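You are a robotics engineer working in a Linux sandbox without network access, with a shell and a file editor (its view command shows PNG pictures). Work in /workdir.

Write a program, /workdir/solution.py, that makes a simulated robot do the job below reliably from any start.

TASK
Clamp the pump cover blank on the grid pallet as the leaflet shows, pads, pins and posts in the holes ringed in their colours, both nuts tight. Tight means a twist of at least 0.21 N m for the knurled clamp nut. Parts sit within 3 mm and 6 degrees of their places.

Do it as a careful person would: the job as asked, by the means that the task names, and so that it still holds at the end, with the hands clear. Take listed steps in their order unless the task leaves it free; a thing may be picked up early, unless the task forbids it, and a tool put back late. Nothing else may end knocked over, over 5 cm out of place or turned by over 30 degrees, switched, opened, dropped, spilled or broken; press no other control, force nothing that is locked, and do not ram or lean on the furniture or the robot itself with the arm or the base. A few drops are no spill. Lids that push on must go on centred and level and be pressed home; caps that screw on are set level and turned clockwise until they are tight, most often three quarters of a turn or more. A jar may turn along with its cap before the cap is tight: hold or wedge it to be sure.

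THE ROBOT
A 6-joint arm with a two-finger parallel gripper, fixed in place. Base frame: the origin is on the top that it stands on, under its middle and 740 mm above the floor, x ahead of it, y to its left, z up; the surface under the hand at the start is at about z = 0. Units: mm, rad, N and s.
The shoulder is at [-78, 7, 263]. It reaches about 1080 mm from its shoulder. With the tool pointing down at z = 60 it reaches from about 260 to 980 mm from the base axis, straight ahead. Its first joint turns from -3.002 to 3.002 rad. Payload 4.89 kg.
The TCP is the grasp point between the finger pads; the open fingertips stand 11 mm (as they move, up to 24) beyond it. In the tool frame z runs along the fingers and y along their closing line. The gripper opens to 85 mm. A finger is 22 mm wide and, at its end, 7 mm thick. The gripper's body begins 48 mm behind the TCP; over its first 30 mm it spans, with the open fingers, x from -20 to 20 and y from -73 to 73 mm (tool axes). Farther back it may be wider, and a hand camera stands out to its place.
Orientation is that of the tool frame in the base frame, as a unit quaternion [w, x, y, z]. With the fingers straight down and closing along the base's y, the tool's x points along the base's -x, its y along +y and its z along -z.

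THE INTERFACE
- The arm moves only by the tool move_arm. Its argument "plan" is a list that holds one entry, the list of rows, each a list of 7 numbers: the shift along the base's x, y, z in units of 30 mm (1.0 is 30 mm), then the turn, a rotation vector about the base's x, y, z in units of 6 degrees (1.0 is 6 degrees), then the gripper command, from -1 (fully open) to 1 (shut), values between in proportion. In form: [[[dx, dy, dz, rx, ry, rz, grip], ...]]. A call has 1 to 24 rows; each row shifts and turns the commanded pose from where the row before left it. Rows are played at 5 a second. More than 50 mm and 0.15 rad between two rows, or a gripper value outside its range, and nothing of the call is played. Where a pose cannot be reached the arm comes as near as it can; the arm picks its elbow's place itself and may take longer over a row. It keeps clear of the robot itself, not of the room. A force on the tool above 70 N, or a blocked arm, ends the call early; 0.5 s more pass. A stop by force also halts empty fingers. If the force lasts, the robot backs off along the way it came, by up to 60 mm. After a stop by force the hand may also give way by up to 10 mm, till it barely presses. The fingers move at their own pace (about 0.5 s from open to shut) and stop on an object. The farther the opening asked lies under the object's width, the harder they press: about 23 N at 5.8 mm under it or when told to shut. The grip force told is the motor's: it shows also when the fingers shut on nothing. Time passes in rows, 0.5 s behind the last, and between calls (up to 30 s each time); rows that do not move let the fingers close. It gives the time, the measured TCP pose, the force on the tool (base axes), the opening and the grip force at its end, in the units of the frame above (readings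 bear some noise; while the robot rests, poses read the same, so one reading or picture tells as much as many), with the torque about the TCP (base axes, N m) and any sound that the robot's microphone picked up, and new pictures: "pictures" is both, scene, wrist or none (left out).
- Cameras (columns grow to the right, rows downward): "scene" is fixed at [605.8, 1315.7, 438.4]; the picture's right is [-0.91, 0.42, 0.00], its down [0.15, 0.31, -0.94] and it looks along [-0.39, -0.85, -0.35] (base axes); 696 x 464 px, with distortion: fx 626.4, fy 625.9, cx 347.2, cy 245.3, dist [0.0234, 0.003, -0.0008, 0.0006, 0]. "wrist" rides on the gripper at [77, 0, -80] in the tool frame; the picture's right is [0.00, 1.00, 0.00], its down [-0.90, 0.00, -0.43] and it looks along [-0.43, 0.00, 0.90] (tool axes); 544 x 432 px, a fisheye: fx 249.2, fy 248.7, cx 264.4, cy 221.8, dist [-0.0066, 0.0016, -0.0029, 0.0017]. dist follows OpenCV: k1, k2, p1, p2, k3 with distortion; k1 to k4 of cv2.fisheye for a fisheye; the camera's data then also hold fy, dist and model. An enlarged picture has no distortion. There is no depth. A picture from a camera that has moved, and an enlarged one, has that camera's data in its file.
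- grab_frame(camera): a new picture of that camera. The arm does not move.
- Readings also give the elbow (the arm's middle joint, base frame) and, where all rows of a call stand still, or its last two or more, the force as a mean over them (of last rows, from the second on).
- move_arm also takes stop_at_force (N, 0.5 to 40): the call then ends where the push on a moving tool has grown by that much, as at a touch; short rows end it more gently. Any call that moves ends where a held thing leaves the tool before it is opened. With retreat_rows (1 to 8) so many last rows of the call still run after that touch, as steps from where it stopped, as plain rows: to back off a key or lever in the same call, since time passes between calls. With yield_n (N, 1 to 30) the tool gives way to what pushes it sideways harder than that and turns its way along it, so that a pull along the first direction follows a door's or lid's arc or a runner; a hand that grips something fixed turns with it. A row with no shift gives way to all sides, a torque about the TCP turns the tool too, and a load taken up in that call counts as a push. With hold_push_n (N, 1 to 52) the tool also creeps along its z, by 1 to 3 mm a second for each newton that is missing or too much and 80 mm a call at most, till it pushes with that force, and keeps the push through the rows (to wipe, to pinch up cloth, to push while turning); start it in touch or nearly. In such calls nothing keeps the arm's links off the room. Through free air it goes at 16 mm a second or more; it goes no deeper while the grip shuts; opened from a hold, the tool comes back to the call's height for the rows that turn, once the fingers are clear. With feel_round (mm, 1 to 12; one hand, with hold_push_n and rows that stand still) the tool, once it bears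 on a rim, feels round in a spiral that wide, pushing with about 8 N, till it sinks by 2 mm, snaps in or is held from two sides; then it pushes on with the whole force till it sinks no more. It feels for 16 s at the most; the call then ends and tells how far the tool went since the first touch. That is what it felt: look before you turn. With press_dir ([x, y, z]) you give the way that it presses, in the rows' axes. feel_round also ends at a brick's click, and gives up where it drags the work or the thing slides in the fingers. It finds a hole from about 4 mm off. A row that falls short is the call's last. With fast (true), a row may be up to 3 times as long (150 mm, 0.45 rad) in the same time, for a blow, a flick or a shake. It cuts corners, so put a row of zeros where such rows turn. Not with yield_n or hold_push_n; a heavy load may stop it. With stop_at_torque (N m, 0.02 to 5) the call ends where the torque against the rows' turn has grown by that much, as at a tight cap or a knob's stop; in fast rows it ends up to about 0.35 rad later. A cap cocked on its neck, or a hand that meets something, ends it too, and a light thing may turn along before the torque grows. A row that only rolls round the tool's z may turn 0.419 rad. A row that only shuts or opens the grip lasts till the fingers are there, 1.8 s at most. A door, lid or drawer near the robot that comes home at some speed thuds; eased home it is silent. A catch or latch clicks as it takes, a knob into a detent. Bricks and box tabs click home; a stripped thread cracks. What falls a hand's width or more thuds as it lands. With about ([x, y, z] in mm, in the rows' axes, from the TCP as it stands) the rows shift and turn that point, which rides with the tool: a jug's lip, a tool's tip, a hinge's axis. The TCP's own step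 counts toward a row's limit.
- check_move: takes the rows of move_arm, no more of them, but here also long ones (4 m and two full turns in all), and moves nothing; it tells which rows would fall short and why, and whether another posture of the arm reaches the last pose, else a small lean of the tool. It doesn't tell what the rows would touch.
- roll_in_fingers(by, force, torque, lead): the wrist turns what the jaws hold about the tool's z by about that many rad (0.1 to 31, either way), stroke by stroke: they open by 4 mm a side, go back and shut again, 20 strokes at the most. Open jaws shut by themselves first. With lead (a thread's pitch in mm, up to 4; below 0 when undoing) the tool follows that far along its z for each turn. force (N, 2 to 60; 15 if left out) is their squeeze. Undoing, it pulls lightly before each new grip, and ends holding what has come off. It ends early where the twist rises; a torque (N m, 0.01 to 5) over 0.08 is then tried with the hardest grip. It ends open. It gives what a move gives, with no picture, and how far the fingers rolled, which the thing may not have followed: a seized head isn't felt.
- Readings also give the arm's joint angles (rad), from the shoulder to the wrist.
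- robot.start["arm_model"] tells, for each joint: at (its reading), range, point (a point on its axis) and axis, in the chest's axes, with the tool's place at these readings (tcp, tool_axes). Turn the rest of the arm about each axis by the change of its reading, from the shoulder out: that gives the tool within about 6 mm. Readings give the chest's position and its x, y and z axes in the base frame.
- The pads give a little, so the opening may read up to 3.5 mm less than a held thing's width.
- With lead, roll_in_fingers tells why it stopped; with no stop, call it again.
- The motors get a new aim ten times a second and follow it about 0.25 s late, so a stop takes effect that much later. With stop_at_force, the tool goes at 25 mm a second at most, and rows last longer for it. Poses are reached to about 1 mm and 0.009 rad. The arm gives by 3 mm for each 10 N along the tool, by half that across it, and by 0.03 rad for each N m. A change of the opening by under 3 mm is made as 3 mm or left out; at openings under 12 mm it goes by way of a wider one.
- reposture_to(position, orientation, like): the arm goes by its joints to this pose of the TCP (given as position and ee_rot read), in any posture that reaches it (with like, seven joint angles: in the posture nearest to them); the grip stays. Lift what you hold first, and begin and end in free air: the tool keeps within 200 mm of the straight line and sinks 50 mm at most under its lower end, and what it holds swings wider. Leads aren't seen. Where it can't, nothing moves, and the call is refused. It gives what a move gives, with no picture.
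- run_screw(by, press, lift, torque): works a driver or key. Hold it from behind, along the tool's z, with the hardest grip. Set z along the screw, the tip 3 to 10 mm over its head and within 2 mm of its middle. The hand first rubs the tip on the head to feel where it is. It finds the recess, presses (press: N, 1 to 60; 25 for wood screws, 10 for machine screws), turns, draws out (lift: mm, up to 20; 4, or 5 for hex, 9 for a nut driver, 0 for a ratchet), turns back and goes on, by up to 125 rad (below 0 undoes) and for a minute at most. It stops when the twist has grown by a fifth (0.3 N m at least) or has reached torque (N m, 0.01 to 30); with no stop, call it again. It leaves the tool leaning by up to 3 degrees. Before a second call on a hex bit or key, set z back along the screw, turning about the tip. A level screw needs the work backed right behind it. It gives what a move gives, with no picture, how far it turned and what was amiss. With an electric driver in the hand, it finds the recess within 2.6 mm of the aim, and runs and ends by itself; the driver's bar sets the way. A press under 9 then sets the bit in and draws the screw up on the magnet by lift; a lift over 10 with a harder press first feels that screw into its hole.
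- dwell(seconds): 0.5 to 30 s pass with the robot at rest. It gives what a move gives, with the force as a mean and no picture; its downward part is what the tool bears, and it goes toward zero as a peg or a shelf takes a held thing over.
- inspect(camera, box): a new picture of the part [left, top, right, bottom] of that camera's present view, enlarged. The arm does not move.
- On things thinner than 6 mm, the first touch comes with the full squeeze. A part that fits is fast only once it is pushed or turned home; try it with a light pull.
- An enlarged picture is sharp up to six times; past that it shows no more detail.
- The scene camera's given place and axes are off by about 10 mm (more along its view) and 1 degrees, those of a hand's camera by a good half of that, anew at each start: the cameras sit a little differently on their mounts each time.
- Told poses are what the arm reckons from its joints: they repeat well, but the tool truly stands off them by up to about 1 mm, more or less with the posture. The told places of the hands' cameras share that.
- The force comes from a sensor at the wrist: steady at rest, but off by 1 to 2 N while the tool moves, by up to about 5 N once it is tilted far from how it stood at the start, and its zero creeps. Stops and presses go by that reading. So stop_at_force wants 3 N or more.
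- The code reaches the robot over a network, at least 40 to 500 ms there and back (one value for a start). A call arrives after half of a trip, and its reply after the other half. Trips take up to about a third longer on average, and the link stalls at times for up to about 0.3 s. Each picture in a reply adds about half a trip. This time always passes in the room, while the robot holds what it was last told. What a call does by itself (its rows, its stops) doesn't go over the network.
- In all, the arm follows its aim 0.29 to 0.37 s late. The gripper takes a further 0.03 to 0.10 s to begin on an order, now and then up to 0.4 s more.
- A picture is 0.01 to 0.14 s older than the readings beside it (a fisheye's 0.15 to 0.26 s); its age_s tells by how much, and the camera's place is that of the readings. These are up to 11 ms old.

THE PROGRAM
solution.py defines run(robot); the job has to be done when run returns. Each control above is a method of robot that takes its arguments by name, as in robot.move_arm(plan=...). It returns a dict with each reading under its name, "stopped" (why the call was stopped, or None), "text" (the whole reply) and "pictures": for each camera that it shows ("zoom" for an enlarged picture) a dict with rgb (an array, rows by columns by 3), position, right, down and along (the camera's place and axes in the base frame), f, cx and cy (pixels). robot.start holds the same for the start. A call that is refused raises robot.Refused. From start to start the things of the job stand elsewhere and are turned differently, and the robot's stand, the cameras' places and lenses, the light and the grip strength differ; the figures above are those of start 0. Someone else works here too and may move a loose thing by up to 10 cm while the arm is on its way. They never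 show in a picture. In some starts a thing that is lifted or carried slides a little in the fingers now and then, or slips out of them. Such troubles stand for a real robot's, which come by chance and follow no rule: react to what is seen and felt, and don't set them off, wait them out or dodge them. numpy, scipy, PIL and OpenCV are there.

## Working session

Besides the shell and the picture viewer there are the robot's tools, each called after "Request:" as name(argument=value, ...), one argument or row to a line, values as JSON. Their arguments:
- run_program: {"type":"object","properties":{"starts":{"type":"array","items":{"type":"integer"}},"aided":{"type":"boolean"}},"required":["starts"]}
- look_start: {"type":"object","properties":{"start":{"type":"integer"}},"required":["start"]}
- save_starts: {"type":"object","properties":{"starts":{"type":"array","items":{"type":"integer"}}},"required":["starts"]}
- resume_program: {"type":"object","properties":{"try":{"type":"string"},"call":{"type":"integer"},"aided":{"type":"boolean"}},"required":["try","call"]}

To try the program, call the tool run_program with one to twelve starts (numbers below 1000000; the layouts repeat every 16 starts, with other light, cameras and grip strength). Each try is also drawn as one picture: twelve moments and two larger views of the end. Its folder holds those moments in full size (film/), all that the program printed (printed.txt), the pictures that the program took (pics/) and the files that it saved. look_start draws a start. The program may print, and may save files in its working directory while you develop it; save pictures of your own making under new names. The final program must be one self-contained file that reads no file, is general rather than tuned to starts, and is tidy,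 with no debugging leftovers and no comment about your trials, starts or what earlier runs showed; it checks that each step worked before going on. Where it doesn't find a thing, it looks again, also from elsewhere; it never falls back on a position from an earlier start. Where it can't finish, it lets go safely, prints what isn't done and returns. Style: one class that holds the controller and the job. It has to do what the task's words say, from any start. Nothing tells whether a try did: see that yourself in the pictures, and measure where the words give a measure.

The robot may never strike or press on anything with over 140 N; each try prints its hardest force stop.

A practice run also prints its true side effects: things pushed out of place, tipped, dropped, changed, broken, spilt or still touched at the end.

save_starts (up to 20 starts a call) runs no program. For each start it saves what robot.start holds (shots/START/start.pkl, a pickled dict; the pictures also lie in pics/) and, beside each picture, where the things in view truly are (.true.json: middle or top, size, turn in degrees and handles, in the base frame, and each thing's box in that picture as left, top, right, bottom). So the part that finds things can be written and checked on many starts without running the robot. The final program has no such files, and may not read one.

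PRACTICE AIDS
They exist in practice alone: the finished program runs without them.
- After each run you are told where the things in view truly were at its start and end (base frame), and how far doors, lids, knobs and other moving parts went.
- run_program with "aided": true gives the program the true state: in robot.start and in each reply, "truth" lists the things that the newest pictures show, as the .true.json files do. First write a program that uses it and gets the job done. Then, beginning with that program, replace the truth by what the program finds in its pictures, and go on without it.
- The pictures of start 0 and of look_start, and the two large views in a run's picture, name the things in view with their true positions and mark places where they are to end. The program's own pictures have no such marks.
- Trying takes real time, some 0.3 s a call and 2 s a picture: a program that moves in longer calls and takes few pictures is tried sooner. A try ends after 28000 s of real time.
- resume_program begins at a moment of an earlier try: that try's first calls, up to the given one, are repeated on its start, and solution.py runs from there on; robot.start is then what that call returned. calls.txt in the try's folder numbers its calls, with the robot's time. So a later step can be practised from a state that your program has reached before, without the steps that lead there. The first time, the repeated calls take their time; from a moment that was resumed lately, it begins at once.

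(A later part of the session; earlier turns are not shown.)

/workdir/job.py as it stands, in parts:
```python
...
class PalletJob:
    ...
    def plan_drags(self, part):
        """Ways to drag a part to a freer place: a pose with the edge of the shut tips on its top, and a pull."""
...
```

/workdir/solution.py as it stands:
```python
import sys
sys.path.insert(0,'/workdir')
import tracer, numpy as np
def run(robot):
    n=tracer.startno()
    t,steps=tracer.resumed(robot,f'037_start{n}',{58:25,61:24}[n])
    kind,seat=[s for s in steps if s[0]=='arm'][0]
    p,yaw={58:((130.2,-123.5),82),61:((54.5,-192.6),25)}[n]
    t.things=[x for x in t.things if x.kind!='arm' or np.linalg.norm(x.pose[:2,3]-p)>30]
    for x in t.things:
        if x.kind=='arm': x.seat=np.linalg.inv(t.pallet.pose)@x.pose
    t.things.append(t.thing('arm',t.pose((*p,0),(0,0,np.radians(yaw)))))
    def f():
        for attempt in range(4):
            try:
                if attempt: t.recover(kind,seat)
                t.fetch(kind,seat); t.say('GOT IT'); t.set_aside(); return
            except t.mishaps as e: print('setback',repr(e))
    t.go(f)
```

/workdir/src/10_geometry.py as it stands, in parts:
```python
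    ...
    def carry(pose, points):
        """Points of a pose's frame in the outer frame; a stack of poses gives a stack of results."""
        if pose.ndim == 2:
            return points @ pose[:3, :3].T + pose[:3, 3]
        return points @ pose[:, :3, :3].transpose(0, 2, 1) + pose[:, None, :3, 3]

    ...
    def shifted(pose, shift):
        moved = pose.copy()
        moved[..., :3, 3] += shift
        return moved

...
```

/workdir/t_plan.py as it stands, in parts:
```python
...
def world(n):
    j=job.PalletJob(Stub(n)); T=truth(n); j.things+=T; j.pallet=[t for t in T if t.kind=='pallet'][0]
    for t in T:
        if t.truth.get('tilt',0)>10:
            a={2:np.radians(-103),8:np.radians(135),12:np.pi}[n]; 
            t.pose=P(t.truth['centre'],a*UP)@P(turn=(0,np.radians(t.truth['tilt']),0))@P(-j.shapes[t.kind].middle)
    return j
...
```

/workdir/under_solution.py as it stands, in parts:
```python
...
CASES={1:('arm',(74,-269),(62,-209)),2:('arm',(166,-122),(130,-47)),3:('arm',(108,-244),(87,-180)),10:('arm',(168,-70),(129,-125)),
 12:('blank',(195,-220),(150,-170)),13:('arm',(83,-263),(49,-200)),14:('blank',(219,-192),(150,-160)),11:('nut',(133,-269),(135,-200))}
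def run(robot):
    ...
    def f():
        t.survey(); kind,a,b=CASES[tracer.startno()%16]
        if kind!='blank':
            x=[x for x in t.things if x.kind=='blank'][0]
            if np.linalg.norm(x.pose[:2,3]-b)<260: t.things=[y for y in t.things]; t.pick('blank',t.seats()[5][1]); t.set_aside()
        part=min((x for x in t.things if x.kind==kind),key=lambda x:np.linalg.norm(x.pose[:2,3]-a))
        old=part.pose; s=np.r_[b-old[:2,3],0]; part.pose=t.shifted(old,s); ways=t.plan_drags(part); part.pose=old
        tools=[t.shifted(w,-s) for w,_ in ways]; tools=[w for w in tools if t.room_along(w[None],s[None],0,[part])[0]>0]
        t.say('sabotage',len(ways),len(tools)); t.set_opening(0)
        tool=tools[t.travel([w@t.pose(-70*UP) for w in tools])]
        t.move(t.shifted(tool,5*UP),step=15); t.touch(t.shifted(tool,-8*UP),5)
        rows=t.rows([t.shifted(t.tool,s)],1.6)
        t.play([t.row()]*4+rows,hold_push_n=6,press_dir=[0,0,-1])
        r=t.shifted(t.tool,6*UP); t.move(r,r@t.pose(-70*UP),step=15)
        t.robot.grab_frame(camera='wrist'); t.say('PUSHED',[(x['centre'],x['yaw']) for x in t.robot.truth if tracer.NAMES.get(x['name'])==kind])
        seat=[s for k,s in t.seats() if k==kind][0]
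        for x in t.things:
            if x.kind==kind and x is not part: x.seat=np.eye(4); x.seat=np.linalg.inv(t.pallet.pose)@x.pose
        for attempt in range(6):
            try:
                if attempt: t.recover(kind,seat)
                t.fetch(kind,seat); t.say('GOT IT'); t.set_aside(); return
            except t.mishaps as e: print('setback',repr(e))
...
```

```bash
cd /workdir; cut -c1-170 runs/038_start61/trace.txt | grep -v 'search  *$\|under_plate\|find_again\|recover' | head -30
```

```text
[   1    252s    2r] drag_clear arm
[   6    266s   11r]   touch True left [-0.52  0.42  7.78] F [-2.6, 1.4, 1.0] w 0.0 e
[   9    277s   18r] !! pick RuntimeError('the arm had to be dragged clear')
[  19    311s   65r]       add arm [  52.21 -196.43    7.95] tilt 0 m0.00 pic4 err [-0.79  0.57 -0.05] tilt 0
[  19    311s   68r] drag_clear arm
[  25    336s   83r]   touch True left [-0.   -0.46  7.64] F [-3.1, 1.5, 0.2] w 0.0 e
[  28    347s   89r] !! pick RuntimeError('the arm had to be dragged clear')
[  38    378s  131r]       add arm [  52.48 -202.54    7.99] tilt 0 m0.00 pic7 err [ 0.48 -0.54 -0.01] tilt 0
[  38    378s  136r] drag_clear arm
[  44    405s  152r]   touch True left [-0.15  0.29  7.69] F [-2.9, 1.3, 0.5] w 0.0 e
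[  47    416s  163r] !! pick RuntimeError('the arm had to be dragged clear')
[  50    420s  172r]       add arm [  73.67 -234.01    7.99] tilt 0 m0.00 pic8 err [ 0.67  0.99 -0.01] tilt 0
[  55    436s  183r] again arm pic9 tilt 0 err [ 0.6   0.02 -0.08] tilt 0
[  57    442s  185r] touch False left [0. 0. 0.] F [-2.0, 0.4, -0.7] w 85.0 
[  58    444s  187r] shut w 80.0 lean 46.0 at [  74.94 -240.51   19.39] griplean 46.0
[  59    445s  188r] GOT IT
[  59    445s  188r] set_aside
[  62    448s  193r]   grip [0. 0. 0.] [0. 0. 0.] err [0.53 0.37 0.09] tilt 1
[  64    452s  196r]   touch True left [-1.3  -0.82  9.81] F [-1.4, -1.6, -2.9] w 80.0 e
[  67    457s  198r] end
```

Request:
resume_program(
  try="037_start58",
  call=101,
  aided=true,
)

```text
start 58: the program ran to its end; ended at 305 s after 31 calls; force stops 0; side effects: none; picture: runs/039_start58/film.png
truly, at the start (base frame, mm): rest pad middle [856.0, -55.0, 16.0], turned 108.0 degrees; rest pad middle [553.0, -305.0, 16.0], turned -97.0 degrees; rest pad middle [594.0, -331.0, 16.0], turned -20.0 degrees; locating pin middle [610.0, -274.0, 24.0], turned 93.0 degrees; locating pin middle [635.0, -310.0, 24.0], turned -105.0 degrees; heel post middle [771.0, -13.0, 26.0], turned 133.0 degrees; heel post middle [542.0, -259.0, 26.0], turned 113.0 degrees; pump cover blank middle [279.0, -96.0, 17.0], turned 167.0 degrees; clamp arm middle [168.0, -70.0, 8.0], turned -98.0 degrees; thick washer middle [424.0, -290.0, 5.0], turned -68.0 degrees; clamp arm middle [201.0, -427.0, 8.0], turned -131.0 degrees; thick washer middle [483.0, -62.0, 5.0], turned 92.0 degrees; knurled clamp nut middle [478.0, -286.0, 7.0], turned 133.0 degrees; knurled clamp nut middle [265.0, -232.0,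 7.0], turned 171.0 degrees; pallet leaflet middle [467.0, -465.0, 133.0], turned 180.0 degrees; grid pallet middle [500.0, -172.0, 42.0], turned 180.0 degrees
truly, at the end (base frame, mm): rest pad middle [856.0, -55.0, 16.0], turned 108.0 degrees; rest pad middle [553.0, -305.0, 16.0], turned -97.0 degrees; rest pad middle [594.0, -331.0, 16.0], turned -20.0 degrees; locating pin middle [610.0, -274.0, 24.0], turned 93.0 degrees; locating pin middle [635.0, -310.0, 24.0], turned -105.0 degrees; heel post middle [771.0, -13.0, 26.0], turned 133.0 degrees; heel post middle [542.0, -259.0, 26.0], turned 113.0 degrees; pump cover blank middle [320.0, -304.0, 17.0], turned 150.0 degrees; clamp arm middle [561.0, -45.0, 8.0], turned -30.0 degrees; thick washer middle [424.0, -290.0, 5.0], turned -68.0 degrees; clamp arm middle [201.0, -427.0, 8.0], turned -131.0 degrees; thick washer middle [483.0, -62.0, 5.0], turned 92.0 degrees; knurled clamp nut middle [478.0, -286.0, 7.0], turned 133.0 degrees; knurled clamp nut middle [265.0, -232.0, 7.0], turned 171.0 degrees; grid pallet middle [500.0, -172.0, 42.0], turned 180.0 degrees; pin holder middle [760.0, -200.0, 9.0], turned 180.0 degrees
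setback RuntimeError('the arm had to be dragged clear')
```

```bash
cd /workdir; sed -i "s/t.move(t.shifted(tool,5\*UP),step=15); t.touch/t.move(t.shifted(tool,5*UP),step=15); push=8+t.reading['contact_force'][2]; t.touch/; s/hold_push_n=6/hold_push_n=push/; s/tools\[t.travel(\[w@t.pose(-70\*UP) for w in tools\])\]/tools[t.travel([t.shifted(w,25*UP) for w in tools])]/; s/(133,-269),(135,-200)/(133,-269),(135,-205)/" under_solution.py; cp under_solution.py solution.py; python3 - <<'E'
from t_plan import *
import resource
j=world(12); b=[t for t in j.things if t.kind=='blank'][0]; b.pose=j.shifted(b.pose,(-45,50,0)); t0=time.time()
w=j.plan_drags(b); print(len(w),time.time()-t0,resource.getrusage(0).ru_maxrss/1e3, j.carry(np.linalg.inv(b.pose),j.carry(w[0][0],np.array([0,0,24.4]))))
E
```

```text
24 5.042902708053589 174.912 [-32.40835282  -5.32483592  14.58391018]
```

Request:
run_program(
  starts=[50,59,60,62],
  aided=true,
)

```text
start 50: the program ran to its end; ended at 901 s after 321 calls; force stops 0; side effects: none; picture: runs/040_start50/film.png
truly, at the start (base frame, mm): rest pad middle [460.0, -61.0, 16.0], turned -27.0 degrees; rest pad middle [725.0, -31.0, 16.0], turned 10.0 degrees; rest pad middle [654.0, -299.0, 16.0], turned -55.0 degrees; locating pin middle [514.0, -268.0, 24.0], turned 97.0 degrees; locating pin middle [598.0, -258.0, 24.0], turned -98.0 degrees; heel post middle [757.0, -273.0, 9.0], turned -13.0 degrees; heel post middle [806.0, -72.0, 26.0], turned 84.0 degrees; pump cover blank middle [270.0, -90.0, 17.0], turned -145.0 degrees; clamp arm middle [304.0, -316.0, 8.0], turned -159.0 degrees; thick washer middle [147.0, -437.0, 5.0], turned -24.0 degrees; clamp arm middle [166.0, -122.0, 8.0], turned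 -85.0 degrees; thick washer middle [294.0, -231.0, 5.0], turned -166.0 degrees; knurled clamp nut middle [552.0, -316.0, 7.0], turned -69.0 degrees; knurled clamp nut middle [195.0, -271.0, 7.0], turned 156.0 degrees; pallet leaflet middle [543.0, -476.0, 133.0], turned 178.0 degrees; grid pallet middle [500.0, -172.0, 42.0], turned 180.0 degrees
truly, at the end (base frame, mm): rest pad middle [460.0, -61.0, 16.0], turned -27.0 degrees; rest pad middle [725.0, -31.0, 16.0], turned 10.0 degrees; rest pad middle [654.0, -299.0, 16.0], turned -55.0 degrees; locating pin middle [514.0, -268.0, 24.0], turned 97.0 degrees; locating pin middle [598.0, -258.0, 24.0], turned -98.0 degrees; heel post middle [757.0, -273.0, 9.0], turned -13.0 degrees; heel post middle [806.0, -72.0, 26.0], turned 84.0 degrees; pump cover blank middle [200.0, -366.0, 17.0], turned -150.0 degrees; clamp arm middle [304.0, -316.0, 8.0], turned -159.0 degrees; thick washer middle [147.0, -437.0, 5.0], turned -24.0 degrees; clamp arm middle [132.0, -56.0, 8.0], turned -83.0 degrees; thick washer middle [294.0, -231.0, 5.0], turned -166.0 degrees; knurled clamp nut middle [552.0, -316.0, 7.0], turned -69.0 degrees; knurled clamp nut middle [195.0, -271.0, 7.0], turned 156.0 degrees; grid pallet middle [500.0, -172.0, 42.0], turned 180.0 degrees
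setback RuntimeError('the arm is no longer where it was')
setback RuntimeError('the arm had to be dragged clear')
setback RuntimeError('no free way leads there')
setback RuntimeError('no free way leads there')
setback RuntimeError('no free way leads there')
Cannot look at [ -0. 102.]: no free way leads there.
setback RuntimeError('no free way leads there')

start 59: the program ran to its end; ended at 345 s after 156 calls; force stops 0; side effects: none; picture: runs/040_start59/film.png
truly, at the start (base frame, mm): rest pad middle [886.0, -241.0, 16.0], turned -86.0 degrees; rest pad middle [578.0, 13.0, 16.0], turned 143.0 degrees; rest pad middle [729.0, -397.0, 16.0], turned -179.0 degrees; locating pin middle [781.0, -333.0, 24.0], turned 139.0 degrees; locating pin middle [636.0, -265.0, 24.0], turned -86.0 degrees; heel post middle [691.0, -37.0, 26.0], turned -142.0 degrees; heel post middle [286.0, -226.0, 26.0], turned 175.0 degrees; pump cover blank middle [232.0, -124.0, 17.0], turned -139.0 degrees; clamp arm middle [212.0, -280.0, 8.0], turned 88.0 degrees; thick washer middle [589.0, -292.0, 5.0], turned -131.0 degrees; clamp arm middle [81.0, -263.0, 8.0], turned -87.0 degrees; thick washer middle [449.0, -281.0, 5.0], turned 26.0 degrees; knurled clamp nut middle [198.0, -422.0, 7.0], turned 15.0 degrees; knurled clamp nut middle [133.0, -269.0, 7.0], turned -79.0 degrees; pallet leaflet middle [473.0, -479.0, 133.0], turned 178.0 degrees; grid pallet middle [500.0, -172.0, 42.0], turned 180.0 degrees
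truly, at the end (base frame, mm): rest pad middle [886.0, -241.0, 16.0], turned -86.0 degrees; rest pad middle [578.0, 13.0, 16.0], turned 143.0 degrees; rest pad middle [729.0, -397.0, 16.0], turned -179.0 degrees; locating pin middle [781.0, -333.0, 24.0], turned 139.0 degrees; locating pin middle [636.0, -265.0, 24.0], turned -86.0 degrees; heel post middle [691.0, -37.0, 26.0], turned -142.0 degrees; heel post middle [286.0, -226.0, 26.0], turned 175.0 degrees; pump cover blank middle [341.0, -305.0, 17.0], turned -135.0 degrees; clamp arm middle [212.0, -280.0, 8.0], turned 88.0 degrees; thick washer middle [589.0, -292.0, 5.0], turned -131.0 degrees; clamp arm middle [81.0, -263.0, 8.0], turned -87.0 degrees; thick washer middle [449.0, -281.0, 5.0], turned 26.0 degrees; knurled clamp nut middle [198.0, -422.0, 7.0], turned 15.0 degrees; knurled clamp nut middle [480.0, -45.0, 7.0], turned -110.0 degrees; grid pallet middle [500.0, -172.0, 42.0], turned 180.0 degrees; pin holder middle [760.0, -200.0, 9.0], turned 180.0 degrees
setback RuntimeError('the nut is no longer where it was')

start 60: the program ran to its end; ended at 380 s after 138 calls; force stops 0; side effects: none; picture: runs/040_start60/film.png
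truly, at the start (base frame, mm): rest pad middle [486.0, -101.0, 16.0], turned -134.0 degrees; rest pad middle [532.0, -309.0, 16.0], turned 58.0 degrees; rest pad middle [710.0, -367.0, 16.0], turned 18.0 degrees; locating pin middle [568.0, -380.0, 24.0], turned -115.0 degrees; locating pin middle [613.0, -118.0, 24.0], turned 163.0 degrees; heel post middle [549.0, -228.0, 13.0], turned -42.0 degrees; heel post middle [665.0, -384.0, 26.0], turned 13.0 degrees; pump cover blank middle [195.0, -220.0, 17.0], turned -169.0 degrees; clamp arm middle [101.0, -401.0, 8.0], turned 178.0 degrees; thick washer middle [321.0, -354.0, 5.0], turned 134.0 degrees; clamp arm middle [75.0, -239.0, 8.0], turned 167.0 degrees; thick washer middle [470.0, -354.0, 5.0], turned -118.0 degrees; knurled clamp nut middle [228.0, -380.0, 7.0], turned 169.0 degrees; knurled clamp nut middle [390.0, -324.0, 7.0], turned 147.0 degrees; grid pallet middle [400.0, -222.0, 42.0], turned 180.0 degrees; pallet leaflet middle [375.0, -520.0, 133.0], turned 180.0 degrees
truly, at the end (base frame, mm): rest pad middle [486.0, -101.0, 16.0], turned -134.0 degrees; rest pad middle [532.0, -309.0, 16.0], turned 58.0 degrees; rest pad middle [710.0, -367.0, 16.0], turned 18.0 degrees; locating pin middle [568.0, -380.0, 24.0], turned -115.0 degrees; locating pin middle [613.0, -118.0, 24.0], turned 163.0 degrees; heel post middle [549.0, -228.0, 13.0], turned -42.0 degrees; heel post middle [665.0, -384.0, 26.0], turned 13.0 degrees; pump cover blank middle [699.0, -135.0, 17.0], turned -45.0 degrees; thick washer middle [321.0, -354.0, 5.0], turned 134.0 degrees; clamp arm middle [75.0, -239.0, 8.0], turned 167.0 degrees; thick washer middle [470.0, -354.0, 5.0], turned -118.0 degrees; knurled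 clamp nut middle [390.0, -324.0, 7.0], turned 147.0 degrees; pin holder middle [660.0, -250.0, 9.0], turned 180.0 degrees; grid pallet middle [400.0, -222.0, 42.0], turned 180.0 degrees; orange plug middle [1108.0, -145.0, 8.0], turned -90.0 degrees; green plug middle [1108.0, -193.0, 8.0], turned -90.0 degrees
setback RuntimeError('the blank is no longer where it was')
setback RuntimeError('the blank had to be dragged clear')

start 62: the program ran to its end; ended at 471 s after 183 calls; force stops 0; side effects: gp work is still touched; picture: runs/040_start62/film.png
truly, at the start (base frame, mm): rest pad middle [465.0, -72.0, 16.0], turned 62.0 degrees; rest pad middle [477.0, -132.0, 16.0], turned -11.0 degrees; rest pad middle [832.0, -176.0, 16.0], turned -38.0 degrees; locating pin middle [752.0, -105.0, 24.0], turned -151.0 degrees; locating pin middle [568.0, -397.0, 24.0], turned 163.0 degrees; heel post middle [594.0, -303.0, 26.0], turned 162.0 degrees; heel post middle [602.0, -123.0, 26.0], turned 126.0 degrees; pump cover blank middle [219.0, -192.0, 17.0], turned 178.0 degrees; clamp arm middle [236.0, -298.0, 8.0], turned -89.0 degrees; thick washer middle [389.0, -356.0, 5.0], turned -104.0 degrees; clamp arm middle [7.0, -280.0, 8.0], turned 137.0 degrees; thick washer middle [537.0, -344.0, 5.0], turned 68.0 degrees; knurled clamp nut middle [130.0, -346.0, 7.0], turned 11.0 degrees; knurled clamp nut middle [224.0, -422.0, 7.0], turned 4.0 degrees; pallet leaflet middle [485.0, -544.0, 133.0], turned 178.0 degrees; grid pallet middle [450.0, -222.0, 42.0], turned 180.0 degrees
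truly, at the end (base frame, mm): rest pad middle [465.0, -72.0, 16.0], turned 62.0 degrees; rest pad middle [477.0, -132.0, 16.0], turned -11.0 degrees; rest pad middle [832.0, -176.0, 16.0], turned -38.0 degrees; locating pin middle [752.0, -105.0, 24.0], turned -151.0 degrees; locating pin middle [568.0, -397.0, 24.0], turned 163.0 degrees; heel post middle [594.0, -303.0, 26.0], turned 162.0 degrees; heel post middle [602.0, -123.0, 26.0], turned 126.0 degrees; pump cover blank middle [196.0, -158.0, 30.0], turned 178.0 degrees; clamp arm middle [236.0, -298.0, 8.0], turned -89.0 degrees; thick washer middle [389.0, -356.0, 5.0], turned -104.0 degrees; clamp arm middle [7.0, -280.0, 8.0], turned 137.0 degrees; thick washer middle [537.0, -344.0, 5.0], turned 68.0 degrees; knurled clamp nut middle [130.0, -346.0, 7.0], turned 11.0 degrees; knurled clamp nut middle [224.0, -422.0, 7.0], turned 4.0 degrees; grid pallet middle [450.0, -222.0, 42.0], turned 180.0 degrees
setback RuntimeError('the blank is no longer where it was')
setback RuntimeError('the blank had to be dragged clear')
setback RuntimeError('no free way leads there')
Cannot set the part aside: no free way leads there.
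setback RuntimeError('no free way leads there')
Cannot set the part aside: no free way leads there.
setback RuntimeError('no free way leads there')
Cannot set the part aside: no free way leads there.
setback RuntimeError('no free way leads there')
```

```bash
cd /workdir && ls && ls runs | tail -20 && cat build.sh && cat tr.sh && wc -l src/*.py job.py
```

```text
__pycache__
bound.pkl
build.sh
cal.pkl
cal1.py
cal5.pkl
cand.pkl
dev.py
dev_solution.py
devlib.py
drop_solution.py
drop_solution2.py
e1.py
e2.py
e3.py
ed.py
feat.pkl
job.py
job_v1.py
job_v2.py
job_v3.py
job_v4.py
kin.py
lay.png
layouts.pkl
m_scene0.png
m_scene1.png
m_wrist0.png
m_wrist1.png
meas.py
p1.py
p2.py
p3.py
p4.py
pics
prepall.py
probe_an.py
runs
shots
showlog.py
showrun.py
solution.py
src
src_v1
src_v2
src_v3
src_v4
start0
t.png
t2.png
t28.png
t3.py
t4.py
t46.png
t_50.py
t_as.py
t_aside.py
t_b.py
t_cal.py
t_cal2.py
t_cal3.py
t_cal4.py
t_cal5.py
t_cal6.py
t_cand.py
t_dbg.py
t_dim.py
t_drag.py
t_err.py
t_ex.py
t_feat.py
t_feat2.py
t_feat3.py
t_grip.py
t_hand.py
t_hit.py
t_hold.py
t_lf.py
t_loc.py
t_low.py
t_nut.py
t_ov.py
t_pa.py
t_pl.py
t_pl2.py
t_plan.py
t_scan.py
t_slide.py
t_survey.py
t_u2.py
t_u3.py
t_under.py
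t_v.py
tr.sh
tracer.py
under_solution.py
vis0.py
032_start45
032_start47
033_start0
034_start0
035_start43
036_start43
037_start49
037_start50
037_start51
037_start58
037_start59
037_start60
037_start61
037_start62
038_start61
039_start58
040_start50
040_start59
040_start60
040_start62
#!/bin/sh
cd /workdir && cat src/*.py > job.py && python3 -c "import job" && wc -l job.py
#!/bin/sh
# short trace summary
for d in /workdir/runs/$1*; do echo "== $(basename $d) $(tail -1 $d/trace.txt | cut -c1-22)"; awk '/ mount /{m=1} m' $d/trace.txt | grep -E 'DROP|!!|SLID|TEXT.*(left|slip|force|block)|Error|examine |set_aside|add ' | grep -v 'ended early: out of reach' | sed 's/  */ /g; s/RuntimeError//' | uniq -f3 | cut -c1-${2:-150} | head -${3:-14}; done
    89 src/00_head.py
   184 src/10_geometry.py
   280 src/20_arm.py
   104 src/30_camera.py
   101 src/40_fit.py
   395 src/50_detect.py
   460 src/60_handle.py
   110 src/70_job.py
     4 src/99_tail.py
  1727 job.py
  3454 total
```

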